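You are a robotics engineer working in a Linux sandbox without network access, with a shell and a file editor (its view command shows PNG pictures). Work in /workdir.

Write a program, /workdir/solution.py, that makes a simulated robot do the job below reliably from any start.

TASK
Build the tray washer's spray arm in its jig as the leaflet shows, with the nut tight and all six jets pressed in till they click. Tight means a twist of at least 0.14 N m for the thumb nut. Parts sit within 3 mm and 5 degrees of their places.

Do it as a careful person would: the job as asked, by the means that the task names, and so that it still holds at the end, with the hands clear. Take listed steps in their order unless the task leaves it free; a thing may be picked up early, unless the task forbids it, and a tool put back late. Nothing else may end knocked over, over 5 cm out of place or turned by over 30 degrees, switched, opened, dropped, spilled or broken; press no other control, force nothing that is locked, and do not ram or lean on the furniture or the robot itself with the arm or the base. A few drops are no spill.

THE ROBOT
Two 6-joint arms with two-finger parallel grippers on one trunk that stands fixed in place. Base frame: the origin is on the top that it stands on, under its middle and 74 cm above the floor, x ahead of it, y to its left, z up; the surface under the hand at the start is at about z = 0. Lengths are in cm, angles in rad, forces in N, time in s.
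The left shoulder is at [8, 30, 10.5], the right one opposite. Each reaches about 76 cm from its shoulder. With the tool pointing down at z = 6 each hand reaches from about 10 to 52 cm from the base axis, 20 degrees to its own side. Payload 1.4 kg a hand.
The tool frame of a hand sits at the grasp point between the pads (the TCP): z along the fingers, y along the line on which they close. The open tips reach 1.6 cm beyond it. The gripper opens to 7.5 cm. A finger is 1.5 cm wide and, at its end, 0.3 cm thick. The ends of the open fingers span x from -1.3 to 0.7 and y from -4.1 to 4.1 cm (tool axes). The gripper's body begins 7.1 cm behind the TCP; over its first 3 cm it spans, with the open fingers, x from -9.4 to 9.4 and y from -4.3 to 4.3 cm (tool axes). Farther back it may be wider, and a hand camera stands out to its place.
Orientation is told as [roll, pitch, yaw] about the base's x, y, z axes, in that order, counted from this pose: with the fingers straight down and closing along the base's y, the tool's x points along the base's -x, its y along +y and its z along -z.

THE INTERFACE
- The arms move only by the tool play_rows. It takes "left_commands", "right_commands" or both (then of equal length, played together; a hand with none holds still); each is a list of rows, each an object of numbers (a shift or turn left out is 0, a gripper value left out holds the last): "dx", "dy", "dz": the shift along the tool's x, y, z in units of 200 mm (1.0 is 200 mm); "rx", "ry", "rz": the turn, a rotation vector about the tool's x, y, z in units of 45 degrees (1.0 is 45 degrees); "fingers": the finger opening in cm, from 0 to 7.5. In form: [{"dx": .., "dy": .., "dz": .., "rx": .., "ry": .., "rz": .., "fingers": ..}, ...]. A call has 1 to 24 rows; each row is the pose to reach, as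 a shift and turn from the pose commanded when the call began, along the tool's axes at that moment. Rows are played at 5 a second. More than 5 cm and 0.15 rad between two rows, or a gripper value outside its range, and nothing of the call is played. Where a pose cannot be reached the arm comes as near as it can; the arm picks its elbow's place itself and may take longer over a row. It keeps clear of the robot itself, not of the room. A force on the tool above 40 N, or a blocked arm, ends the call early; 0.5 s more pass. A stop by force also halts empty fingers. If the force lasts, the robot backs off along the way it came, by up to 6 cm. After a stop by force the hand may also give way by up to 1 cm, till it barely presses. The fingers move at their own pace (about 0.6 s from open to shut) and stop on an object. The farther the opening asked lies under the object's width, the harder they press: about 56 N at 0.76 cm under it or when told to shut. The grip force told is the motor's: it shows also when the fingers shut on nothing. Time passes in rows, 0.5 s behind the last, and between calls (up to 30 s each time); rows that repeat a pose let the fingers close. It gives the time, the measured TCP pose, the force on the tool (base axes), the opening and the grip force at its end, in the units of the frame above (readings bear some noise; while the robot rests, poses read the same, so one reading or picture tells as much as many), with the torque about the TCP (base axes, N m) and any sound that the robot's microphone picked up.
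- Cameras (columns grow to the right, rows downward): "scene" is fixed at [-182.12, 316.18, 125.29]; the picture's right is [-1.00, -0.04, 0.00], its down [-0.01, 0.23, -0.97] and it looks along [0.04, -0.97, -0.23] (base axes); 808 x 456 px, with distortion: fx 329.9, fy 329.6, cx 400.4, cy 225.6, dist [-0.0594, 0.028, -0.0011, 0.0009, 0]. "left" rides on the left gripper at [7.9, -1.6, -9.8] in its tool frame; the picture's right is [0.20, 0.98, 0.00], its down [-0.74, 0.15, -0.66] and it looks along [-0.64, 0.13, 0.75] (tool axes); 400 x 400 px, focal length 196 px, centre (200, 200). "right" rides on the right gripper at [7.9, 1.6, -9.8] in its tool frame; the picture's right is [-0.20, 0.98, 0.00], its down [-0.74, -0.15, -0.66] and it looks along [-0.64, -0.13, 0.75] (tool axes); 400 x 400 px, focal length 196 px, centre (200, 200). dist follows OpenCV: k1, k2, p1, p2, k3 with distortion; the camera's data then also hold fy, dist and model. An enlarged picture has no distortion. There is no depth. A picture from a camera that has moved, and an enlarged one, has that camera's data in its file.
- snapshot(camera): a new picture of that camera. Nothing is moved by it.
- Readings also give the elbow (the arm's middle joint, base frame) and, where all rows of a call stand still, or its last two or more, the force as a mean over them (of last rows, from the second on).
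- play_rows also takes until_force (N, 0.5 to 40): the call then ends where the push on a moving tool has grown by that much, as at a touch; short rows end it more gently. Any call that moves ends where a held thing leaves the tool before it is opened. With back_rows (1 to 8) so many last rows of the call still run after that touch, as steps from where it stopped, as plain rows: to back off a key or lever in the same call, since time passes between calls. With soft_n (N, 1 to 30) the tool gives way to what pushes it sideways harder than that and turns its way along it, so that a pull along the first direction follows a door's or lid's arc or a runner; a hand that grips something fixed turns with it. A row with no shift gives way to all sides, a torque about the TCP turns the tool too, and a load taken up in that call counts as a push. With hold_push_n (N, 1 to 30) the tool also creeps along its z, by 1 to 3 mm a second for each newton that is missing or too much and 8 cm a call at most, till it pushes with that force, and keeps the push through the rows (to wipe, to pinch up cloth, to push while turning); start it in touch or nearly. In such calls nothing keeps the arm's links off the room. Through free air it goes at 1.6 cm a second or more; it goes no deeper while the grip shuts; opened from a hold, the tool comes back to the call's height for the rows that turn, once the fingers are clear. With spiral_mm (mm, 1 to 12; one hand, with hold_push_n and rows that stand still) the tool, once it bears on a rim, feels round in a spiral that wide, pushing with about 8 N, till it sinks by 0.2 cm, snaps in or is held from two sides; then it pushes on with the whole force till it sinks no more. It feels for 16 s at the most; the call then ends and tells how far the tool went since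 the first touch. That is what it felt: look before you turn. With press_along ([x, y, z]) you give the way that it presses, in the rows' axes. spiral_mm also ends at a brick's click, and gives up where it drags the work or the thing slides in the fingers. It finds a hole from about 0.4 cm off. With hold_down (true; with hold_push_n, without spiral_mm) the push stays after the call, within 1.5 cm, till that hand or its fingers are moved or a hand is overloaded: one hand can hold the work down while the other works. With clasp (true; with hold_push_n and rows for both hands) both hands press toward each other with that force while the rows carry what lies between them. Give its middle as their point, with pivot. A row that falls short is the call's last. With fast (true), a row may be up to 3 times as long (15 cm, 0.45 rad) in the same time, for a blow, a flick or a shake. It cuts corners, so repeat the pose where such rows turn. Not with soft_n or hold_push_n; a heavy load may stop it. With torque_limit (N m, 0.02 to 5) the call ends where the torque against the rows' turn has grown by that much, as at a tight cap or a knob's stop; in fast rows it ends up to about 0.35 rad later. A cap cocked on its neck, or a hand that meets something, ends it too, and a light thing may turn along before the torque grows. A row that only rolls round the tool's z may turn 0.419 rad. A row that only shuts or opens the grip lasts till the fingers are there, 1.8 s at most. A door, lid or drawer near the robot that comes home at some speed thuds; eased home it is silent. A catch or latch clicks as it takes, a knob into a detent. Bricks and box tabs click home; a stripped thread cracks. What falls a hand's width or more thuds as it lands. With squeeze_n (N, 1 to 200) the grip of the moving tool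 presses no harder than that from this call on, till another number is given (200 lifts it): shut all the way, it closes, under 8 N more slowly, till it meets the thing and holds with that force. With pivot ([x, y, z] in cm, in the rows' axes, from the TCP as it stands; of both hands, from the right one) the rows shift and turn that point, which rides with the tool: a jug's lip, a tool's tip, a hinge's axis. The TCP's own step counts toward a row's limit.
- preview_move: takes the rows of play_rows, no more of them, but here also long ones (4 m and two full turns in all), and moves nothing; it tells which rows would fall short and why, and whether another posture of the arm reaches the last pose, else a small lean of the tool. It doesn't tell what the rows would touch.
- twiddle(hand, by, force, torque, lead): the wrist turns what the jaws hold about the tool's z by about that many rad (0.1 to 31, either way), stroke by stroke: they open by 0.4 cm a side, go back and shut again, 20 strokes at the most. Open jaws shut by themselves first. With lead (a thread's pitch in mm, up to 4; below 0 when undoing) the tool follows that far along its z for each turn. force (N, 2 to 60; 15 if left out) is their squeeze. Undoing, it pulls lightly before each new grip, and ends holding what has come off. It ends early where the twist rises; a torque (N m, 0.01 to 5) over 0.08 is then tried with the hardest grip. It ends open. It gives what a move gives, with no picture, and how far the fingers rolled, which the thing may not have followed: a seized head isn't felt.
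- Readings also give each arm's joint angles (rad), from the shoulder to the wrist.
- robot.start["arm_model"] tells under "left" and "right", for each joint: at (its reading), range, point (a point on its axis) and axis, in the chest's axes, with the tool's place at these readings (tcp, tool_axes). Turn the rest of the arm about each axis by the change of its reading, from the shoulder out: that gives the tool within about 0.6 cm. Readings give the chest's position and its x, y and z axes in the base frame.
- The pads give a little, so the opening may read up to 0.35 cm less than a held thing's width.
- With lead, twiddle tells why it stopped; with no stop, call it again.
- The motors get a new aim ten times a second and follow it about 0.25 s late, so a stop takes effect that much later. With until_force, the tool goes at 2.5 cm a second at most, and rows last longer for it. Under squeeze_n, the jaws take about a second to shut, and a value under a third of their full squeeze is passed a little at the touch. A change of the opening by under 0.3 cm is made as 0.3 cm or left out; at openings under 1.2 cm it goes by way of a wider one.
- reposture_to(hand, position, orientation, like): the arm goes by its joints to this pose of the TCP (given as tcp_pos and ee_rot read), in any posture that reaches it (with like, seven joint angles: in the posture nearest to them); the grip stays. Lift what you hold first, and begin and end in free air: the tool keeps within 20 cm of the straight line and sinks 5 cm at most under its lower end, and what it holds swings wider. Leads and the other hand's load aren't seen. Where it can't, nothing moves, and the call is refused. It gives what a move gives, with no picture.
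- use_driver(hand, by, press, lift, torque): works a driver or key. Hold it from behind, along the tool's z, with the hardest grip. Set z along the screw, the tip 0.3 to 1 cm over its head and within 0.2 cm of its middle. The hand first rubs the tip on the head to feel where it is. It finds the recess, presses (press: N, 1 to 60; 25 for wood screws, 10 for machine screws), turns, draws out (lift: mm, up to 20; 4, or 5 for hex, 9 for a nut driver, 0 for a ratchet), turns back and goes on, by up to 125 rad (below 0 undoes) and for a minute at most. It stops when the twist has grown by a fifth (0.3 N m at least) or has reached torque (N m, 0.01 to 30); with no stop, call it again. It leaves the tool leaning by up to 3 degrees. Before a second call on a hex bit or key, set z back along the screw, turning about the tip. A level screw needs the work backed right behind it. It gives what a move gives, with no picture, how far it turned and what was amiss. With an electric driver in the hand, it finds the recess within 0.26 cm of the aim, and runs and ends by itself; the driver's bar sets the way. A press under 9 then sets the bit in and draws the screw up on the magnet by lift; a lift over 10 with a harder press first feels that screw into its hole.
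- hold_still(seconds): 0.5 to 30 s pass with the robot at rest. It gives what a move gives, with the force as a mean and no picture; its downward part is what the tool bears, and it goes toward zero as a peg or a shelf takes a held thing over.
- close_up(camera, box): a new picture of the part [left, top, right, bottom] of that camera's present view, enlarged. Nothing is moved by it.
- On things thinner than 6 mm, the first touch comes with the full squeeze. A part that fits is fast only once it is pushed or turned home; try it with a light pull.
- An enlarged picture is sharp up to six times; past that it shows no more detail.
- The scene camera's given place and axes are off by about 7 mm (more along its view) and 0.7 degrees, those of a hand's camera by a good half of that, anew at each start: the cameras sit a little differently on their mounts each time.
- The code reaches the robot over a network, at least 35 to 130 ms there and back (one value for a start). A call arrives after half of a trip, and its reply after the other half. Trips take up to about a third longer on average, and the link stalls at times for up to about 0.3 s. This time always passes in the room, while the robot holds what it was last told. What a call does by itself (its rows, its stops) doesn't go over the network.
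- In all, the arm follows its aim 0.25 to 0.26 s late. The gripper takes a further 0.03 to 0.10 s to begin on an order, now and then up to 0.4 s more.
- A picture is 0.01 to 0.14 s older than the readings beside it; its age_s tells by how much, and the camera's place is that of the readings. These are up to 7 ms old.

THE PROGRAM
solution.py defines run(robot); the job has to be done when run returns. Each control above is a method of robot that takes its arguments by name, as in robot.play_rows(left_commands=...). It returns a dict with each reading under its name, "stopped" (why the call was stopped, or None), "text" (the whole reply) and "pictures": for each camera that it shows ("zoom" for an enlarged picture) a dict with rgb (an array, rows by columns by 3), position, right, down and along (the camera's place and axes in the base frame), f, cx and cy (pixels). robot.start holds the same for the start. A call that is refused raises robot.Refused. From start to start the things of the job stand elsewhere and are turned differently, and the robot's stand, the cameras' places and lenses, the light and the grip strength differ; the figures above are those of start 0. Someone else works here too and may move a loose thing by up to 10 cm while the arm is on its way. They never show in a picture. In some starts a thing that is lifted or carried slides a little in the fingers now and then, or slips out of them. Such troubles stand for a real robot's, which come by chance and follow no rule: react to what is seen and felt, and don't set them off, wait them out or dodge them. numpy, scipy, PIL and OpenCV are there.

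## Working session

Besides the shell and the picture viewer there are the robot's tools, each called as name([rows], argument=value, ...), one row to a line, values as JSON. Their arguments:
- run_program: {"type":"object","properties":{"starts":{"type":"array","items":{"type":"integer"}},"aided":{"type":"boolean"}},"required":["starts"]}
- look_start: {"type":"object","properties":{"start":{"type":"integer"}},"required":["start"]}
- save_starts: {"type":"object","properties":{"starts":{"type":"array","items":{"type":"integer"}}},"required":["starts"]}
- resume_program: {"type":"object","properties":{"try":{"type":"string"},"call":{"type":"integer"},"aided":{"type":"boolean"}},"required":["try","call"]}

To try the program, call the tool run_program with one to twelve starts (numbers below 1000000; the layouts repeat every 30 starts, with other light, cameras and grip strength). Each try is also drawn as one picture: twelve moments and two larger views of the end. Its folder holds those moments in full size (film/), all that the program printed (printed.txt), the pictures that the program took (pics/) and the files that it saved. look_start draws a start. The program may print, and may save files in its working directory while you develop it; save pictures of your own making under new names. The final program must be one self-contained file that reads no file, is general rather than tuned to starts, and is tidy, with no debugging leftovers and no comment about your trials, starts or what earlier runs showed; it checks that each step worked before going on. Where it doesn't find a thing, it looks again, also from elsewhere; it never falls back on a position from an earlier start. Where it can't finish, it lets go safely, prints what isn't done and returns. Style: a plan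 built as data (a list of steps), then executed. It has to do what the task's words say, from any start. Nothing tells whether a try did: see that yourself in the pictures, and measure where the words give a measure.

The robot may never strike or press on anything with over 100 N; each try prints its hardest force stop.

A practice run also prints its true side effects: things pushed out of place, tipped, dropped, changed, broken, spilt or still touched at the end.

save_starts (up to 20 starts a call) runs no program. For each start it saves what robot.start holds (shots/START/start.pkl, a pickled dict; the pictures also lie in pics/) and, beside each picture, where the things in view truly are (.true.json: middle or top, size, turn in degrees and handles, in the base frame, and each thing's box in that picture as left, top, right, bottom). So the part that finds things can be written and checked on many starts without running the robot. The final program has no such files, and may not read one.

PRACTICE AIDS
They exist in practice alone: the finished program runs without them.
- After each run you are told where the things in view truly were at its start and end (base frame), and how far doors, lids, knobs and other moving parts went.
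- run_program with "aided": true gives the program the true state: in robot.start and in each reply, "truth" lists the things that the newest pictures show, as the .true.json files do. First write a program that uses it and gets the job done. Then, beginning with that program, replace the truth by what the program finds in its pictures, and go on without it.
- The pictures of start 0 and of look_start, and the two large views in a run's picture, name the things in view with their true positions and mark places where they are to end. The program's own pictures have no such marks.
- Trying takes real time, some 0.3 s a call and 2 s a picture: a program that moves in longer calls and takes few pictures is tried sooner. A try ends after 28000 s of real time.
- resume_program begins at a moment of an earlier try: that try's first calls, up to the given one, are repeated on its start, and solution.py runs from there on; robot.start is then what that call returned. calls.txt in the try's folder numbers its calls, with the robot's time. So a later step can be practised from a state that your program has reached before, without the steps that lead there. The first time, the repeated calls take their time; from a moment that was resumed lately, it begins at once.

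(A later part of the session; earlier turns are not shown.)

```bash
cd /workdir; cat src/e_finding.py
```

```text
# ------------------------------------------------------------------------------------------------
# Finding things in the pictures of a survey
# ------------------------------------------------------------------------------------------------

def calibrate_joints(belief, arms, pictures):
    """Estimates the joints' offsets from points of the room that show in two pictures."""
    sift, features = cv2.SIFT_create(contrastThreshold=0.02), []
    for picture in pictures:
        grey = cv2.cvtColor(picture.rgb, cv2.COLOR_RGB2GRAY)
        points, marks = sift.detectAndCompute(grey, picture.room().astype(np.uint8))
        features.append((picture.rays(np.array([p.pt for p in points]).reshape(-1, 2)), marks))
    matches = []
    for (i, (a, marks_a)), (j, (b, marks_b)) in itertools.combinations(enumerate(features), 2):
        if min(len(a), len(b)) > 5 and norm((pictures[i].camera - pictures[j].camera)[:3, 3]) > 3:
            pairs = cv2.BFMatcher().knnMatch(marks_a, marks_b, 2)
            good = [m for m, second in pairs if m.distance < 0.72 * second.distance]
            if len(good) > 5:
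                matches += [np.r_[i, j, a[m.queryIdx], b[m.trainIdx]] for m in good]
    matches = np.array(matches)

    def misses():
        cameras = np.array([picture.camera for picture in pictures])
        first, second = cameras[matches[:, 0].astype(int)], cameras[matches[:, 1].astype(int)]
        a = (first[:, :3, :3] @ matches[:, 2:5, None])[..., 0]
        b = (second[:, :3, :3] @ matches[:, 5:8, None])[..., 0]
        base = unit(first[:, :3, 3] - second[:, :3, 3])
        lines = np.c_[(np.cross(base, a)[:, None] @ second[:, :3, :2])[:, 0],
                      (np.cross(base, b)[:, None] @ first[:, :3, :2])[:, 0]]
        return pictures[0].f * np.sum(np.cross(base, a) * b, axis=1) / norm(lines, axis=1)

    estimates = [estimate for arm in arms for estimate in (arm.stand, arm.offset, arm.mount)]
    belief.absorb(lambda: misses() / 8, estimates, widths=(4, 2, 1, 0.5, 0.25, 0.2, 0.2))
    for arm in arms:
        arm.offset.loosen(0.008)


CELL = 0.4
GRID = np.stack(np.meshgrid(np.arange(-12, 88, CELL), np.arange(-80, 80, CELL), 1.0, indexing="ij"),
                axis=-1)[:, :, 0].astype(np.float32)


class TopView:
    """Pictures laid over a grid on the table, each weighed by how well it shows a cell."""

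    def __init__(self, pictures):
        self.pictures, self.pixels, self.weights = pictures, [], []
        for picture in pictures:
            points = carry(inv(picture.camera).astype(np.float32), GRID)
            pixels = picture.project(points).astype(np.float32)
            seen = picture.inside(pixels) & (points[..., 2] > 3)
            seen &= sample(picture.room().astype(np.uint8), pixels) > 0
            self.pixels.append(pixels)
            self.weights.append(seen * (30 / norm(points, axis=-1)) ** 4)

    def mean(self, images, doubt=0.01):
        """The mean of one image for each picture; nan in an image leaves that pixel out."""
        total, weight = 0, doubt
        for image, pixels, weights in zip(images, self.pixels, self.weights):
            values = sample(image, pixels)
            total = total + weights * np.nan_to_num(values)
            weight = weight + weights * np.isfinite(values)
        return total / weight

    def within(self, corners, margin):
        """The cells that lie within the outline of some points."""
        cells = (corners[:, :2] - GRID[0, 0, :2]) / CELL
        mask = np.zeros(GRID.shape[:2], np.uint8)
        cv2.fillConvexPoly(mask, cv2.convexHull(np.round(cells[:, ::-1]).astype(np.int32, order="C")), 1)
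        return cv2.distanceTransform(1 - mask, cv2.DIST_L2, 3) * CELL <= margin

    def matches(self, image, boxes, yaws, count):
        """The best (x, y, yaw) for a pattern of boxes (x0, x1, y0, y1, weight)."""
        xs, ys = np.meshgrid(*[np.arange(-62, 63) * CELL] * 2, indexing="ij")
        found = []
        for yaw in yaws:
            u, v = xs * np.cos(yaw) + ys * np.sin(yaw), ys * np.cos(yaw) - xs * np.sin(yaw)
            masks = [((u >= x0) & (u <= x1) & (v >= y0) & (v <= y1), weight)
                     for x0, x1, y0, y1, weight in boxes]
            pattern = sum(weight * mask / mask.sum() for mask, weight in masks)
            scores = cv2.filter2D(image, -1, pattern.astype(np.float32))
            for _ in range(2):
                cell = np.unravel_index(scores.argmax(), scores.shape)
                found.append((scores[cell], *GRID[cell][:2], yaw))
                cv2.circle(scores, (int(cell[1]), int(cell[0])), 20, -1, -1)
        best = []
        for _, x, y, yaw in sorted(found, reverse=True):
            if all(np.hypot(x - a, y - b) > 4 or abs(np.sin(yaw - c)) > 0.3 for a, b, c in best):
                best.append((x, y, yaw))
        return best[:count]


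def framed(length, width):
    """The pattern of a rectangle with free table round it."""
    a, b = length / 2, width / 2
    return [(-a, a, -b, b, 1), (-a, a, b + 0.6, b + 2, -0.35), (-a, a, -b - 2, -b - 0.6, -0.35),
            (a + 0.6, a + 2, -b, b, -0.15), (-a - 2, -a - 0.6, -b, b, -0.15)]


PATTERNS = {"jig": framed(30, 8), "tube": framed(36, 2.6), "holder": framed(15.2, 10),
            "leaflet": [(-9, -4, -21, 21, 1), (-12, -10, -21, 21, -0.5),
                        (-11, -7, 22, 24, -0.25), (-11, -7, -24, -22, -0.25)]}


BERTH = {"leaflet": 1.0, "pole": 0.3}       # extra room to keep from things

# Spreads along and about x, y and z: of a first sighting, and of what may happen to a thing unseen.
ROUGHLY = np.array([0.7, 0.7, 0.4, 0.06, 0.06, 0.3])
NUDGED = np.array([0.4, 0.4, 0.1, 0.02, 0.02, 0.1])
SLID = np.array([0.3, 0.03, 0.3, 0.01, 0.2, 0.02])
SHAKEN = np.array([0.05, 0.05, 0.02, 0.002, 0.002, 0.003])


class Scene:
    """All that is known of the arms and the things."""

    def __init__(self, start):
        self.belief = Belief()
        self.arms = [Arm(self.belief, start, name) for name in ("left", "right")]
        self.things = [Thing(self.belief, "pole", np.eye(4), 1e-3)]
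        self.things += [Thing(self.belief, "foot", shift(*arm.foot[:2, 3]), 1e-3)
                        for arm in self.arms]
        self.table = None
        for arm in self.arms:
            tones = Picture(arm, start["pictures"][arm.name]).table_tones()
            arm.cast[1:] = np.clip(tones[1:] - (-0.29, 0.03), -0.08, 0.08)
            arm.view = Picture(arm, start["pictures"][arm.name])
            self.measure_fingers(arm.view)

    def every(self, *kinds):
        return [thing for thing in self.things if thing.kind in kinds]

    def one(self, kind):
        return next(iter(self.every(kind)), None)

    def floor(self, spot):
        """The height of the top that a thing at this spot lies on."""
        tops = [(self.one("jig"), 0.6, PLATE), (self.one("holder"), 1.2, 2.4)]
        return max([top for thing, height, top in tops if thing and thing.shape.distance(
            carry(inv(thing.pose), [[spot[0], spot[1], height]]))[0] < 0], default=0.0)

    def blockers(self, picture, shape, T, but=()):
        """The shapes, with their poses in the camera's frame, that may hide one at this pose."""
        back, middle, found = inv(picture.camera), carry(T, shape.middle), picture.gripper()
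        for other in self.things:
            place = back @ other.pose
            centre = carry(place, other.shape.middle)
            nearest = middle * np.clip(centre @ middle / (middle @ middle), 0, 1)
            if other not in but and norm(centre - nearest) < other.shape.radius + shape.radius:
                found.append((other.shape, place))
        return found

    def relation(self, picture, thing):
        """The pose of a thing in the camera's frame as a function, and what it depends on."""
        arm = picture.arm
        if thing.hand is arm:
            return lambda: inv(arm.mount.value) @ thing.value, [arm.mount, thing]
        return lambda: inv(picture.camera) @ thing.pose, arm.estimates + [thing]

    def fit(self, picture, thing):
        picture.arm.wander(picture.joints)
        relation, estimates = self.relation(picture, thing)
        T = relation()
        doubt = 2 * self.belief.doubt(relation, estimates) + np.diag(np.repeat([0.04, 0.004], 3) ** 2)
        return (Fit.best if picture.enlarged else Fit)(
            picture, thing.shape, COLOURS.get(thing.kind), T, doubt,
            self.blockers(picture, thing.shape, T, [thing]))

    def accept(self, picture, thing, fit):
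        relation, estimates = self.relation(picture, thing)
        residuals = fit.residuals()
        self.belief.absorb(lambda: residuals(relation()), estimates)

    def measure(self, picture, thing, least=0.5, slack=None):
        """Improves the estimates by a picture of a thing; tells whether it was there.  If it is not
        quite where it should be, it is taken to have moved by some slack."""
        fit = self.fit(picture, thing)
        if slack is not None and (fit.quality <= least or fit.strain > 14):
            kept = self.belief.covariance.copy()
            thing.stir(slack)
            second = self.fit(picture, thing)
            if second.quality > max(least, fit.quality - 0.02):
                fit = second
            else:
                self.belief.covariance = kept
        if fit.quality > least:
            self.accept(picture, thing, fit)
        return fit.quality > least

    def measure_fingers(self, picture):
        mount = picture.arm.mount
        fit = Fit(picture, gripper_shape(picture.gap), None, inv(mount.value),
                  self.belief.doubt(lambda: inv(mount.value), [mount]), [])
        if fit.quality > 0.5:
            residuals = fit.residuals()
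            self.belief.absorb(lambda: residuals(inv(mount.value)), [mount])
        return fit.quality > 0.5

    def best_views(self, pictures, shape, place):
        """The pictures that show a good part of a thing, the best first."""
        ranked = []
        for picture in pictures:
            T = inv(picture.camera) @ place
            points = carry(T, shape.points[::1 + len(shape.points) // 80])
            seen = picture.inside(picture.project(points)) & (points[:, 2] > 3)
            for other, where in self.blockers(picture, shape, T):
                if other is not shape:
                    seen &= ~other.hides(carry(inv(where), points), inv(where)[:3, 3], 0)
            if seen.mean() > 0.3:
                ranked.append((seen.mean() ** 2 * picture.f / norm(points.mean(0)), picture))
        return [picture for _, picture in sorted(ranked, key=lambda entry: -entry[0])]

    def find_large(self, pictures):
        """Finds those of the large things that are not known yet."""
        top = TopView(pictures)
        taken = top.mean([2 * p.shows("grey") - 1 for p in pictures]).astype(np.float32) / 2
        if self.table is None:
            bare = (cv2.blur(taken, (9, 9)) < -0.35).astype(np.uint8)
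            _, labels, sizes, _ = cv2.connectedComponentsWithStats(bare)
            large = (sizes[labels, cv2.CC_STAT_AREA] > 2500) & (bare > 0)
            self.table = top.within(GRID[large], 2.5)
        for kind, pattern in PATTERNS.items():
            if self.one(kind):
                continue
            for thing in self.things:
                taken[top.within(thing.corners, 0.5)] = -0.1
            yaws = np.arange(0, 2 * PI if kind == "leaflet" else PI, PI / 45)
            thing, tried = Thing(self.belief, kind, np.eye(4), 1.0), []
            spread = (1.2, 1.2, 0.01 if kind in ("jig", "tube") else 0.3, 0.002, 0.002, 0.04)
            for x, y, yaw in top.matches(taken, pattern, yaws, 3):
                thing.put(resting(kind, x, y, yaw), spread)
                views = self.best_views(pictures, thing.shape, thing.pose)
                fits = [self.fit(picture, thing).quality for picture in views[:4]]
                tried.append((sum(fits) / max(len(fits), 2), thing.pose, views))
            quality, place, views = max(tried, key=lambda entry: entry[0])
            say("#", kind, np.array([t[0] for t in tried]))
            if quality > 0.35:
                thing.put(place, spread)
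                self.things.append(thing)
                got = [self.measure(picture, thing, 0.4) for picture in views[:12]]
                say("#  ", np.array(got) * 1)

    def unexplained(self, picture, colour, but=()):
        """How far pixels are of a colour; nan where the gripper or a known thing is in view."""
        back = inv(picture.camera)
        known = [(thing.shape, back @ thing.pose) for thing in self.things if thing not in but
                 and (thing.kind != "jig" or colour in ("white", "black"))]
        return np.where(picture.room() & ~picture.cover(known, 2), picture.shows(colour), np.nan)

    def recognise(self, pictures, kinds, spot, reach, but=()):
        """The (quality, kind, pose) of the small thing that shows within reach of a spot."""
        colour, guesses, floor = COLOURS[kinds[0]], [], self.floor(spot)
        views = []
        for picture in pictures:
            share = picture.shows(colour)
            open_share = self.unexplained(picture, colour, but)
            views.append((picture, np.where(np.isnan(open_share), 0.3 * share - 0.3, 2 * share - 1)
                          .astype(np.float32), inv(picture.camera)))
        for kind in kinds:
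            for yaw in YAWS[kind]:
                score, shape, spots = 0.0, SHAPES[kind], []
                place = resting(kind, spot[0], spot[1], yaw, floor)
                middle = carry(place, shape.middle)
                for picture, signs, back in views:
                    scale = picture.f / norm(carry(back, middle))
                    area, step = picture.best_overlap(signs, shape, back @ place, reach * scale)
                    score += area / scale ** 2
                    spots.append(picture.ground(picture.project(carry(back, middle)) + step, middle[2]))
                guesses.append((score, kind, yaw, spots[0] - middle + [spot[0], spot[1], 0]))
        tried, (picture, _, back) = [], views[0]
        for score, kind, yaw, (x, y, _) in sorted(guesses, key=lambda guess: -guess[0]):
            if len(tried) < 4 and all(kind != t[1] or np.cos(yaw - t[3]) < 0.8 for t in tried):
                place = resting(kind, x, y, yaw, self.floor((x, y)))
                root = np.kron(np.eye(2), place[:3, :3].T) * (0.3, 0.3, 0.4, 0.06, 0.06, 0.15)
                fit = Fit(picture, SHAPES[kind], colour, back @ place, root @ root.T,
                          self.blockers(picture, SHAPES[kind], back @ place, but))
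                share = max(score, 0) / max(max(guess[0] for guess in guesses), 1e-6)
                tried.append((fit.quality * share, kind, place, yaw))
        say("#   ", ["%s %.2f %d" % (t[1], t[0], np.degrees(t[3])) for t in tried])
        return max(tried, key=lambda entry: entry[0])[:3]

    def identify(self, picture, thing):
        """Finds anew of which kind a small thing is, and how it lies, from a close picture."""
        kinds = [kind for kind in COLOURS if COLOURS[kind] == COLOURS[thing.kind]]
        _, thing.kind, place = self.recognise([picture], kinds, thing.middle, 1.5, [thing])
        thing.shape, tried = SHAPES[thing.kind], []
        for raised, tilt, handicap in ((0, 0.005, 1), (0.4, 0.2, 0.9)):
            spread = (0.4, 0.4, 0.02 + raised, tilt, tilt, 0.15)
            thing.put(shift(z=raised) @ place, spread)
            fit = self.fit(picture, thing)
            tried.append((handicap * fit.quality, fit, thing.value, spread))
        quality, fit, place, spread = max(tried, key=lambda entry: entry[0])
        thing.put(place, spread)
        thing.stir((1, 1, 0, 0, 0, 0.5))
        if quality > 0.5:
            self.accept(picture, thing, fit)
        return quality > 0.5

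    def find_small(self, pictures, colours):
        """Adds the small things of these colours that show and are not known yet."""
        top = TopView(pictures)
        allowed = self.table.copy()
        for thing in self.every("pole", "foot", "leaflet"):
            allowed &= ~top.within(thing.corners, 0.5)
        for colour in colours:
            left, kinds = allowed.copy(), [k for k in COLOURS if COLOURS[k] == colour]
            for _ in range(12):
                missing = [k for k in kinds if len(self.every(k)) < COUNTS[k]]
                if not missing:
                    break
                votes = top.mean([self.unexplained(p, colour) for p in pictures]).astype(np.float32)
                if colour in ("white", "black"):
                    votes = cv2.blur(votes, (6, 6)) - 1.5 * cv2.blur(votes, (21, 21))
                else:
                    votes = cv2.blur(votes, (3, 3))
                cell = np.unravel_index((votes * left).argmax(), votes.shape)
                spot = GRID[cell].astype(float)
                if votes[cell] * left[cell] < 0.15:
                    break
                left &= norm(GRID - spot, axis=-1) > 1.2
                views = self.best_views(pictures, SHAPES["nut"], shift(*spot[:2], self.floor(spot)))
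                if views:
                    quality, kind, place = self.recognise(views[:3], kinds, spot, 2.0)
                    say("#", colour, spot, round(votes[cell], 2), kind, round(quality, 2))
                    if quality > 0.35:
                        self.things.append(Thing(self.belief, kind, place, ROUGHLY))

    def missing(self):
        """The colours of which a part is not known."""
        return list(dict.fromkeys(COLOURS[k] for k in COUNTS if len(self.every(k)) < COUNTS[k]))

    def loose(self):
        return [t for t in self.every("tube", *COUNTS) if t.seat is None and t.hand is None]

    def is_gone(self, picture, thing):
        """Whether the picture shows a thing's place well, but not its colour there."""
        T = inv(picture.camera) @ thing.pose
        middle = carry(T, thing.shape.middle)
        if middle[2] < 5 or norm(middle) > 35 or not picture.inside(picture.project(middle), 15):
            return False
        whole = picture.cover([(thing.shape, T)])
        nearer = [(shape, place) for shape, place in self.blockers(picture, thing.shape, T, [thing])
                  if shape.hides(carry(inv(place) @ T, thing.shape.points[::10]),
                                 inv(place)[:3, 3], 0).mean() > 0.2]
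        free = whole & picture.room() & ~picture.cover(nearer)
        return (free.sum() > 0.6 * whole.sum()
                and picture.shows(COLOURS.get(thing.kind, "grey"))[free].mean() < 0.25)

    def review(self, pictures):
        """Brings what is known up to date with some pictures of the camera's whole view."""
        for picture in pictures:
            for thing in self.every("jig", "tube", "holder"):
                if thing.hand is None and self.best_views([picture], thing.shape, thing.pose):
                    self.measure(picture, thing, 0.55)
            for thing in self.loose():
                if self.is_gone(picture, thing):
                    say("# gone", thing.kind, thing.middle)
                    self.things.remove(thing)
        if not all(map(self.one, PATTERNS)):
            self.find_large(pictures)
        if self.missing():
            self.find_small(pictures, self.missing())

    def clearance(self, arm, joints, gaps, load=None, but=()):
        """For each posture, the room that the arm leaves to the table, and to the things."""
        links = arm.chain.links(joints + arm.offset.value)
        stand = arm.stand.value @ inv(arm.foot)
        tools = stand @ links[-1] @ arm.chain.tool
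        points, opening, spare = arm.body
        points = points + np.broadcast_to(gaps, len(joints))[:, None, None] * opening
        if load is not None:
            extra = carry(load.value, load.shape.points[::1 + len(load.shape.points) // 150])
            points = np.concatenate([points, np.broadcast_to(extra, (len(joints),) + extra.shape)], 1)
            spare = np.r_[spare, np.zeros(len(extra))]
        points = points @ tools[:, :3, :3].transpose(0, 2, 1) + tools[:, None, :3, 3]
        elbow, bend = arm.chain.point[2:4]
        balls = [(links[3], arm.chain.wrist), (links[2], bend), (links[2], (elbow + bend) / 2)]
        balls = np.stack([(stand @ link @ np.r_[point, 1])[:, :3] for link, point in balls], 1)
        points, spare = np.concatenate([points, balls], 1), np.r_[spare, 5, 5, 5]
        room = np.full(len(joints), 5.0)
        for thing in self.things:
            if thing.hand is None and thing not in but:
                corners, grown = thing.corners, 3 + spare[:, None]
                near = ((points > corners.min(0) - grown) & (points < corners.max(0) + grown)).all(-1)
                which, point = np.nonzero(near)
                if len(which):
                    distance = thing.shape.distance(carry(inv(thing.pose), points[which, point]))
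                    np.minimum.at(room, which, distance - spare[point] - BERTH.get(thing.kind, 0))
        return (points[..., 2] - spare).min(1), room
```

```bash
cd /workdir; cat src/f_planning.py
```

```text
# ------------------------------------------------------------------------------------------------
# Grasps, seats, and the choice among them
# ------------------------------------------------------------------------------------------------

DOWN = turn(Y * PI)
LIFT = 3.5                                      # the straight way down to a grasp and up from it

# tool and held are the tool's poses in the thing's frame before and after the fingers shut; with
# a final grasp the thing can be fitted, the others only serve to lay it somewhere else.
Grasp = collections.namedtuple("Grasp", "tool held width cost final")


def make_grasp(kind, x, z, yaw, lean, width, cost=0.0, final=False, askew=0.0, lowest=0.25):
    """A grasp of a lying thing at (x, 0, z); a lean above 0 lifts the camera, one below lowers it."""
    hand = DOWN @ turn(Y * lean) @ pose(-PAD)
    ends = carry(hand, [(FINGER[0, 1], 0, TIP), (FINGER[0, 2], 0, TIP)])
    centre = inv(resting(kind, 0, 0, 0)) @ shift(x, 0, max(z, lowest - ends[:, 2].min()))
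    tool, held = (centre @ turn(Z * (yaw + by)) @ hand for by in (askew, 0))
    return Grasp(tool, held, width, cost + 1.5 * lean ** 2 + 3 * abs(askew), final)


def is_clean(grasp, shape):
    """Whether the fingers meet nothing of a shape that is wider than what they are to hold."""
    edges = gripper_shape(grasp.width + 0.4).points
    return shape.distance(carry(grasp.held, edges)).min() > 0.12


@functools.lru_cache(maxsize=None)
def grasps(kind):
    make, found = functools.partial(make_grasp, kind), []
    leans, both = (0, -0.2, 0.2, -0.4, 0.4, -0.6, -0.75), (0, PI)
    if kind in ("axle", "ring", "nut"):
        z, width = {"axle": (3.4, 1.6), "ring": (0.6, 3.4), "nut": (1.1, 3.04)}[kind]
        for yaw, lean in itertools.product(np.arange(24) * PI / 12, leans):
            found.append(make(0, z, yaw, lean, width, final=abs(lean) < (0.1 if kind == "nut" else 0.5)))
    elif kind == "tube":
        for x, yaw, lean in itertools.product((0, -2.5, 2.5, -5, 5, -8, 8), both, leans[:5]):
            found.append(make(x, 1.3, yaw, lean, TUBE_SIDE, abs(x) / 3, abs(x) < 6))
    elif kind == "stopper":
        for yaw, lean in itertools.product(both, leans):
            if yaw and abs(lean) < 0.5:
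                found.append(make(-0.95 - 0.5 * max(-lean, 0), 0.94, yaw, lean, 2.56, final=True))
            if not yaw and lean < -0.5:
                found.append(make(-1.05, 0.94, yaw, lean, 2.56, final=True))
            for askew in (0, -0.4, 0.4):
                found.append(make(1.4, 0.94, yaw, lean, 1.91, 0.4, askew=askew))
                found.append(make(2.3, 0.94, yaw, lean, 1.91, 0.6, askew=askew))
                found.append(make(-0.6, 0.94, yaw, lean, 2.56, 0.2, askew=askew))
            found.append(make(0.9, 0.94, yaw + PI / 2, lean, 4.8, 0.8))
    else:
        size = JETS[kind]
        radius, length = size["radius"], size["length"] + JET_HEIGHT
        for yaw, lean in [(PI, -0.55), (PI, -0.65), (PI, -0.73), (0, 0.5), (0, 0.6)]:
            found.append(make(0.3, radius, yaw, lean, 2 * radius, 2.2 - 4 * abs(lean), True))
        for yaw, lean in itertools.product(both, leans):
            for askew, z in ((0, radius), (0, radius + 0.35), (-0.4, radius), (0.4, radius)):
                found.append(make(0.05, z, yaw, lean, 2 * radius, 2 * (z - radius), askew=askew))
            found.append(make(1.2 - length / 2, radius, yaw + PI / 2, lean, length, 1.0))
    return [grasp for grasp in found if is_clean(grasp, SHAPES[kind])]


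class Seat:
    """Where a part ends: its pose on a base, about the axis of a pivot, and how it gets there.

    The part may be turned about its z by any of the turns, and goes in along way, a direction in
    its frame.  clear, mouth and stop are lengths before the end: there it is free of everything,
    there it has to be in line, and there a light push ends.  A firm fit goes on under a hard push."""

    def __init__(self, base, place, turns, way, clear, mouth=None, stop=0.0, pivot=None, firm=False):
        self.base, self.pivot, self.place, self.turns = base, pivot or base, place, turns
        self.way, self.clear, self.mouth, self.stop = way, clear, mouth or clear, stop
        self.firm, self.limit = firm, 0.12 if firm else stop + 0.3

    def pose(self, angle, before=0.0):
        frame = pose(self.pivot.pose[:3, 3], self.base.pose[:3, :3])
        return frame @ self.place @ turn(Z * angle) @ pose(-before * self.way)

    @property
    def direction(self):
        return self.pose(0)[:3, :3] @ self.way

    @property
    def things(self):
        return list(dict.fromkeys([self.base, self.pivot]))


def seats_for(scene, kind):
    """The seats of a kind of part that are still free."""
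    jig, axle, tube = (scene.one(name) for name in ("jig", "axle", "tube"))
    any_turn = np.arange(24) * PI / 12
    if kind == "axle":
        seats = [Seat(jig, shift(z=PLATE), np.arange(4) * PI / 2, -Z, 1.0)]
    elif kind == "ring":
        seats = [Seat(jig, shift(z=1.4), any_turn, -Z, 5.4, 3.9, pivot=axle)]
    elif kind == "tube":
        seats = [Seat(jig, shift(z=SEAT - PLATE), (0, PI), -Z, 4.2, 2.7, pivot=axle)]
    elif kind == "nut":
        seats = [Seat(jig, shift(z=5.3), any_turn, -Z, 1.5, stop=0.75, pivot=axle)]
    elif kind == "stopper":
        seats = [Seat(tube, turn(Z * end) @ shift(-TUBE_END, 0, TUBE_SIDE / 2), (0,), X, PLUG,
                      stop=PLUG - 0.5, firm=True) for end in (0, PI)]
    else:
        length = JETS[kind]["length"]
        seats = [Seat(tube, shift(x, 0, TUBE_SIDE), any_turn, -Z, length, stop=length - 0.7, firm=True)
                 for x in HOLES[kind]]
    taken = [thing.pose[:3, 3] for thing in scene.every(kind) if thing.seat]
    return [seat for seat in seats if all(norm(seat.pose(0)[:3, 3] - spot) > 2.5 for spot in taken)]


Move = collections.namedtuple("Move", "cost arm grasp spot")
NO_MOVE = Move(np.inf, None, None, None)


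def cheapest(entries):
    return min(entries, key=lambda entry: entry[0])


class Planner:
    """Chooses the hand and the grasp for a part, and where to lay it down if none leads home."""

    def __init__(self, scene):
        self.scene = scene

    def rate(self, arm, tools, gaps, retreat, but, quick=False, push=None):
        """The cost of bringing the tool to each pose from that pose plus a retreat; inf if it fails."""
        away = tools.copy()
        away[:, :3, 3] += retreat
        joints, joints_away = arm.joints_for(tools), arm.joints_for(away)
        room = np.minimum(arm.chain.room(joints), arm.chain.room(joints_away))
        if push is not None:
            room = np.minimum(room, arm.chain.room(joints + arm.chain.lead(joints, push)) + 0.1)
        costs = np.where(room > 0.04, 2 * ramp(room, 0.35, 0) ** 2, np.inf)
        chosen = np.flatnonzero(np.isfinite(costs) & (not quick))
        for some in np.array_split(chosen, 1 + len(chosen) // 200) if len(chosen) else ():
            gap = np.broadcast_to(gaps, len(tools))[some]
            checks = [(joints, gap + 0.8), (joints, gap), ((joints + joints_away) / 2, gap + 0.8),
                      (joints_away, gap + 0.8)]
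            table, things = np.min([self.scene.clearance(arm, q[some], g, but=but)
                                    for q, g in checks], axis=0)
            costs[some] += np.where((table > 0.1) & (things > 0.03),
                                    3 * ramp(things, 0.7, 0) ** 2, np.inf)
        return costs

    def at_places(self, arm, thing, places, chosen, after=False, quick=False):
        """The costs of taking or laying down a thing, for each of the places and grasps."""
        tools = places[:, None] @ np.array([g.held if after else g.tool for g in chosen])
        gaps = np.tile([g.width for g in chosen], len(places))
        costs = self.rate(arm, tools.reshape(-1, 4, 4), gaps, LIFT * Z, [thing], quick)
        return costs.reshape(len(places), -1)

    def at_seat(self, arm, thing, seat, holds, widths):
        """The costs of fitting a thing, for each of the seat's turns and each hold."""
        tools = np.array([seat.pose(angle) for angle in seat.turns])[:, None] @ holds
        costs = self.rate(arm, tools.reshape(-1, 4, 4), np.tile(widths, len(tools)),
                          -seat.direction * (seat.clear + 0.6), [thing],
                          push=28 * seat.direction if seat.firm else None)
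        return costs.reshape(len(tools), -1)

    def free_spots(self, thing):
        """Places on the table to lay a thing down, and a cost for how crowded each is."""
        points = GRID[::7, ::7][cv2.erode(self.scene.table.astype(np.uint8),
                                          np.ones((31, 31)))[::7, ::7] > 0].astype(float)
        points = points[(points[:, 0] > 12) & (points[:, 0] < 52)]
        yaws = np.arange(12) * PI / 6 if thing.kind in RESTING or thing.kind == "tube" else [0]
        places = np.array([resting(thing.kind, x, y, yaw) for x, y, _ in points for yaw in yaws])
        outline = thing.shape.points[::1 + len(thing.shape.points) // 25]
        outline = (outline @ places[:, :3, :3].transpose(0, 2, 1) + places[:, None, :3, 3])
        others = [(other.shape, other.pose) for other in self.scene.things if other is not thing]
        room = np.min([shape.distance(carry(inv(place), outline.reshape(-1, 3)))
                       for shape, place in others + [(SITE, self.scene.one("jig").pose)]], axis=0)
        room = room.reshape(len(places), -1).min(1)
        return places[room > 2], 1.5 * ramp(room[room > 2], 6, 2)

    def homeward(self, thing, seats):
        """For each arm, the cost of fitting a thing with each grasp; without seats, a guess."""
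        table, home = grasps(thing.kind), {}
        final = np.flatnonzero([g.final for g in table])
        holds, widths = np.array([table[i].held for i in final]), [table[i].width for i in final]
        for arm in self.scene.arms:
            costs = [self.at_seat(arm, thing, seat, holds, widths).min(0) for seat in seats]
            home[arm] = np.full(len(table), np.inf)
            home[arm][final] = np.min(costs, axis=0) if seats else 0
            home[arm] += [g.cost for g in table]
        return home

    def plan(self, thing, seats=()):
        """The best Move toward one of the seats; without seats, toward a free spot."""
        table, home = grasps(thing.kind), self.homeward(thing, seats)
        take = {arm: self.at_places(arm, thing, thing.pose[None], table)[0] for arm in home}
        for arm, tried in thing.tried:
            take[arm] = take[arm] + [2 * np.exp(-norm((g.tool - tried)[:3, :3]) ** 2 / 0.3) for g in table]
        direct = cheapest(Move((take[arm] + home[arm]).min(), arm,
                               table[(take[arm] + home[arm]).argmin()], None) for arm in home)
        say("# plan", thing.kind, thing.middle, "take", np.array([take[a].min() for a in home]), "home",
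            np.array([home[a].min() for a in home]), "direct", direct.cost)
        if seats and direct.cost < 3.5:
            return direct
        ways = [(take[arm][i] + grasp.cost, arm, grasp) for arm in home for i, grasp in enumerate(table)]
        return cheapest([self.detour(thing, ways, home), direct if seats else NO_MOVE])

    def detour(self, thing, ways, home):
        """The best Move to a spot on the table, given the (cost, arm, grasp) of each way to hold a
        thing now, and the costs of the grasps at home."""
        places, crowding = self.free_spots(thing)
        onward = [(home[arm][i], arm, grasp) for arm in home for i, grasp in enumerate(grasps(thing.kind))]

        def legs(options, some, after, quick):
            rows = [(np.full(len(some), np.inf), None, None)]
            for arm in self.scene.arms:
                chosen = sorted((way for way in options if way[1] is arm and np.isfinite(way[0])),
                                key=lambda way: way[0])[:16]
                if chosen:
                    there = self.at_places(arm, thing, places[some], [way[2] for way in chosen],
                                           after, quick)
                    rows += [(way[0] + there[:, k], *way[1:]) for k, way in enumerate(chosen)]
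            costs = np.array([row[0] for row in rows])
            return costs.min(0), [rows[k][1:] for k in costs.argmin(0)]

        def totals(some, quick):
            (first, how), (second, _) = legs(ways, some, True, quick), legs(onward, some, False, quick)
            nearer = 20 + 0.2 * norm(places[some, :2, 3] - (25, 0), axis=1)
            way = 0.01 * norm(places[some, :3, 3] - thing.middle, axis=1)
            return first + np.minimum(second, nearer) + crowding[some] + way + 2, how

        rough, best = totals(np.arange(len(places)), True)[0], NO_MOVE
        order = np.argsort(rough)[:min(240, np.isfinite(rough).sum())]
        for some in np.split(order, range(24, len(order), 24)) if len(order) else ():
            if rough[some[0]] > best.cost - 0.5:
                break
            costs, how = totals(some, False)
            k = costs.argmin()
            best = cheapest([best, Move(costs[k], *how[k], places[some[k]])])
        return best

    def stroke(self, nut, hold):
        """The arm that can turn the nut farthest in one stroke, and the turns of that stroke."""
        turns, found = -0.11 * np.arange(115), []
        tools = np.array([nut.seat.pose(angle) for angle in turns]) @ hold
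        for arm in self.scene.arms:
            good = self.rate(arm, tools, 4.0, 2 * Z, [nut, *self.scene.every("tube")]) < 0.8
            for run in np.split(np.arange(len(turns)), np.flatnonzero(np.diff(good)) + 1):
                reach = norm((tools[0] - arm.foot)[:2, 3])
                found.append((abs(reach - 30) / 10 - len(run) * good[run[0]], arm, turns[run]))
        return cheapest(found)[1:]

    def opening(self, arm, thing, grasp):
        """The opening of the fingers that leaves the most room to a thing and its neighbours."""
        spare = np.arange(0.4, 2.1, 0.2)
        joints = np.tile(arm.joints_for(thing.pose @ grasp.tool), (len(spare), 1))
        room = self.scene.clearance(arm, joints, grasp.width + spare, but=[thing])[1]
        return min(grasp.width + spare[np.minimum(room + 0.1, spare / 2).argmax()], 7.5)

    def best_seat(self, arm, thing, seats):
        """The (cost, seat, turn) at which a held thing is fitted best."""
        found = []
        for seat in seats:
            costs = self.at_seat(arm, thing, seat, inv(thing.value)[None], [thing.grasp.width])[:, 0]
            found.append((costs.min(), seat, seat.turns[costs.argmin()]))
        return cheapest(found)

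    def viewpoint(self, thing, distances=(7, 10, 15)):
        """The arm, and the pose of its tool, that give a good look at a thing."""
        options = list(itertools.product(np.arange(16) * PI / 8, (0, 0.3, -0.3, -0.6), distances))
        tools = np.array([pose(thing.middle) @ turn(Z * yaw) @ DOWN @ turn(Y * lean)
                          @ shift(-1.5, 0, -distance) for yaw, lean, distance in options])
        found, outline = [], carry(thing.pose, thing.shape.points[::1 + len(thing.shape.points) // 40])
        for arm in self.scene.arms:
            joints = arm.joints_for(tools)
            usable = np.flatnonzero(arm.chain.room(joints) > 0.05)
            if not len(usable):
                continue
            room = np.min(self.scene.clearance(arm, joints[usable], 6.0), axis=0)
            for k in usable[room > 1.5]:
                eye = (tools[k] @ arm.mount.value)[:3, 3]
                hidden = sum(other.shape.hides(carry(inv(other.pose), outline),
                                               carry(inv(other.pose), eye), -0.05).mean()
                             for other in self.scene.things if other is not thing
                             and norm(other.middle - thing.middle) < other.shape.radius + 8)
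                steep = unit(eye - thing.middle)[2]
                found.append((0.15 * options[k][2] + 4 * abs(steep - 0.9) + 6 * hidden
                              + 0.2 * abs(joints[k] - arm.joints).max(), arm, tools[k]))
        return min(found, key=lambda entry: entry[0], default=(0, None, None))[1:]

    def route(self, arm, goal, gap, load):
        """Postures that lead from the present one to a goal with room all round; None if none do."""
        start, rng = arm.joints, np.random.default_rng(0)
        ends = np.min(self.scene.clearance(arm, np.array([start, goal]), gap, load), axis=0)

        def judge(vias):
            path = rows_along(arm.chain, [start, *vias, goal], 2.5)
            if arm.chain.room(np.array(vias)).min() < min(0.0, arm.chain.room(start)):
                return np.inf, vias
            room = np.min(self.scene.clearance(arm, path, gap, load), axis=0)
            steps = np.arange(len(path))
            wanted = np.minimum(3, np.minimum(ends[0] + 0.8 * (steps + 1), ends[1] + 0.8 * steps[::-1]))
            lack = np.maximum(wanted - room, 0)
            return 0.1 * len(path) + np.sum(lack ** 2) + 100 * (room < 0.4 * wanted - 0.1).any(), vias

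        raised = np.eye(6)[1]
        options = [[start - a * raised, goal - b * raised]
                   for a, b in ((0, 0), (0.2, 0), (0, 0.2), (0.2, 0.2), (0.45, 0.45))]
        best = judge(options[0])
        if best[0] > 0.1 * len(rows_along(arm.chain, [start, goal], 2.5)) + 0.2:
            tucked = [np.r_[q[0], -0.2, 1.8, 1.2, PI / 2, q[5]] for q in (start, goal)]
            options.append([options[3][0], *tucked, options[3][1]])
            best = cheapest(map(judge, options))
        for attempt in range(150):
            if best[0] < (8 if attempt < 30 else 100):
                break
            vias = best[1] if len(best[1]) > 2 else [best[1][0], sum(best[1]) / 2, best[1][1]]
            shaken = [q + rng.normal(0, 0.25, 6) * (rng.random() < 0.5) for q in vias]
            best = cheapest([best, judge(shaken)])
        say("# route", round(best[0], 1), attempt, len(best[1]), ends)
        return rows_along(arm.chain, [start, *best[1], goal], 3.5) if best[0] < 100 else None


def rows_along(chain, postures, step):
    """Postures along a polygon, no more than a step and 0.13 rad of the tool apart."""
    rows = []
    for a, b in zip(postures, postures[1:]):
        tools = chain.forward(np.linspace(a, b, 9))
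        shifts = norm(np.diff(tools[:, :3, 3], axis=0), axis=1)
        turns = norm(np.diff(tools[:, :3, :3], axis=0), axis=(1, 2)) / np.sqrt(2)
        count = int(np.ceil(8 * max(shifts.max() / step, turns.max() / 0.125) - 1e-6))
        rows += list(np.linspace(a, b, count + 1)[1:])
    return np.array(rows or [postures[-1]])
```

```bash
cd /workdir; cat src/g_moving.py
```

```text
# ------------------------------------------------------------------------------------------------
# Moving and looking
# ------------------------------------------------------------------------------------------------

class Trouble(Exception):
    """An attempt has failed; the job may go on with another one."""


# Poses of the survey: reach, bearing (inward from the arm's foot), height, lean of the tool.
SURVEY = [(20, -0.3, 15, 0), (20, 0.3, 15, 0), (20, 0.85, 15, 0), (20, 1.35, 15, 0),
          (26, 1.1, 22, -0.4), (26, 0.55, 22, -0.4), (26, 0, 22, -0.4), (26, -0.55, 22, -0.4),
          (26, -1.1, 22, -0.4), (20, -1.4, 15, 0), (20, -0.85, 15, 0)]
PARKED = SURVEY[-1]


class Body:
    """The robot with what it knows: moves the arms and takes pictures."""

    def __init__(self, robot):
        self.robot, self.scene = robot, Scene(robot.start)
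        self.planner, self.arms = Planner(self.scene), self.scene.arms
        self.heard, self.surveys = "", 0

    def call(self, control, **arguments):
        reply = getattr(self.robot, control)(**arguments)
        if "left_tcp_pos" in reply:
            for arm in self.arms:
                arm.note(reply)
                arm.wander(arm.joints)
        self.heard += "".join(line for line in reply["text"].splitlines() if line.startswith("heard"))
        return reply

    def load(self, arm):
        return next((thing for thing in self.scene.things if thing.hand is arm), None)

    def play(self, arm, postures, gap=None, rest=1, start=None, **options):
        """Moves the motors' aim as from a posture, the present one if none is given, through some
        others; gives the reason if the arm was stopped."""
        start = arm.joints if start is None else start
        poses, origin = list(arm.chain.forward(np.array(postures))), arm.chain.forward(start)
        poses += poses[-1:] * rest
        arm.aim = arm.aim + postures[-1] - start
        for first in range(0, len(poses), 22):
            steps = [six(inv(origin) @ T) / np.repeat([20, PI / 4], 3) for T in poses[first:first + 22]]
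            rows = [dict(zip(("dx", "dy", "dz", "rx", "ry", "rz"), step.tolist())) for step in steps]
            if gap is not None:
                rows = [dict(row, fingers=float(np.clip(gap, 0, 7.5))) for row in rows]
            stopped = self.call("play_rows", **{arm.name + "_commands": rows}, **options)["stopped"]
            if stopped or "hold_push_n" in options:
                arm.aim = arm.joints + arm.chain.lead(arm.joints, -arm.force)
                return stopped
            origin = poses[first:first + 22][-1]
        return None

    def bear(self, arm, aim):
        """Sets the motors' aim, which leads the arm while it pushes."""
        return self.play(arm, rows_along(arm.chain, [arm.aim, aim], 2.0), start=arm.aim)

    def ease(self, arm):
        """Takes the push off the tool."""
        for _ in range(3):
            if abs((arm.aim - arm.joints) * Chain.STIFFNESS).max() > 70:
                self.bear(arm, arm.joints)

    def set_fingers(self, arm, gap, **options):
        self.play(arm, [arm.joints], gap, rest=2, **options)

    def step_to(self, arm, target, stride=1.5, **options):
        """One straight move of the tool toward a true pose."""
        here = arm.pose
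        way = six(inv(here) @ target)
        count = int(max(norm(way[:3]) / stride, norm(way[3:]) / 0.1)) + 1
        postures = arm.joints_for(np.array([between(here, target, (k + 1) / count)
                                            for k in range(count)]))
        if arm.chain.room(postures).min() < -0.3:
            raise Trouble("a pose is out of reach")
        play, base = arm.play, arm.joints[0]
        for posture in postures:
            if abs(posture[0] - base - play) > 0.0006:
                play = -np.sign(posture[0] - base - play) * arm.PLAY
            base = posture[0] = posture[0] - play
        return self.play(arm, postures, **options)

    def glide(self, arm, target, within=0.1, rounds=5, **options):
        """Moves the tool straight to a true pose, and makes up for where it falls short."""
        for _ in range(rounds):
            miss = six(inv(arm.pose) @ target)
            if norm(miss[:3]) < within and norm(miss[3:]) < 0.005 + within / 10:
                break
            stopped = self.step_to(arm, target, **options)
            if stopped:
                return stopped
        return None

    def travel(self, arm, target, gap=None, within=0.4):
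        """Takes the tool to a true pose round all that is in the way, the other arm parked."""
        self.park(next(other for other in self.arms if other is not arm))
        self.swing_to(arm, arm.joints_for(target), gap)
        if self.glide(arm, target, within, rounds=2):
            raise Trouble("the arm has met something")

    def swing_to(self, arm, goal, gap=None):
        path = self.planner.route(arm, goal, max(arm.gap, gap or 0), self.load(arm))
        if path is None:
            raise Trouble("there is no free way for the arm")
        if self.play(arm, path, gap):
            raise Trouble("the arm was stopped on its way")

    def survey_posture(self, arm, reach, bearing, height, lean):
        return arm.chain.inverse(shift(*arm.foot[:2, 3], height) @ turn(-Z * arm.side * bearing)
                                 @ shift(reach) @ DOWN @ turn(Y * lean))

    def park(self, arm):
        goal = self.survey_posture(arm, *PARKED)
        if abs(goal - arm.joints).max() > 0.2:
            self.swing_to(arm, goal)

    def snap(self, arm):
        return Picture(arm, self.call("snapshot", camera=arm.name)["pictures"][arm.name])

    def zoom(self, arm, points, border=0.8):
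        """An enlarged picture of some points in the base frame, with a border round them."""
        view = arm.view
        points = carry(inv(arm.pose @ arm.mount.value), points)
        pixels = view.project(points)
        low, high = pixels.min(0), pixels.max(0)
        size = np.clip(max(high - low) + 2 * border * view.f / max(points[:, 2].mean(), 5),
                       view.size / 5.5, view.size)
        corner = np.clip((low + high - size) / 2, 0, view.size - size)
        box = [int(value) for value in (*corner, *(corner.astype(int) + int(size)))]
        return Picture(arm, self.call("close_up", camera=arm.name, box=box)["pictures"]["zoom"])

    def calibrate_camera(self, arm):
        """Finds where a camera truly sits from its view of the fingers at two openings."""
        for gap in (3.0, 7.5):
            self.set_fingers(arm, gap)
            self.set_fingers(arm, gap)
            ends = carry(arm.pose, [(0, side * gap / 2, z) for side in (-1, 1) for z in (TIP, -4)])
            self.scene.measure_fingers(self.zoom(arm, ends, 1.2))

    def first_survey(self):
        """Looks over the whole table with both hands, to learn the arms' errors and find the things."""
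        scene, pictures = self.scene, []
        for arm in self.arms:
            for place in SURVEY:
                goal = self.survey_posture(arm, *place)
                self.play(arm, rows_along(arm.chain, [arm.joints, goal], 4), 7.5)
                if place is SURVEY[0]:
                    self.calibrate_camera(arm)
                pictures.append(self.snap(arm))
        pictures += [arm.view for arm in self.arms]
        calibrate_joints(scene.belief, self.arms, pictures)
        for arm, foot in zip(self.arms, scene.every("foot")):
            foot.value = shift(*arm.stand.value[:2, 3])
        scene.find_large(pictures)
        scene.find_small(pictures, scene.missing())

    def survey(self, enough):
        """Looks over the table again, each time from other places, till enough() has been found."""
        self.surveys += 1
        farther, aside = ((0, 0), (7, 0.25), (-3, -0.25))[self.surveys % 3]
        for arm in self.arms:
            self.park(next(other for other in self.arms if other is not arm))
            pictures = []
            for reach, bearing, height, lean in SURVEY:
                goal = self.survey_posture(arm, reach + farther, bearing + aside, height, lean)
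                if np.min(self.scene.clearance(arm, goal[None], 7.5)) > 1.5:
                    self.swing_to(arm, goal, 7.5)
                    pictures.append(self.snap(arm))
            self.scene.review(pictures)
            if enough():
                return
```

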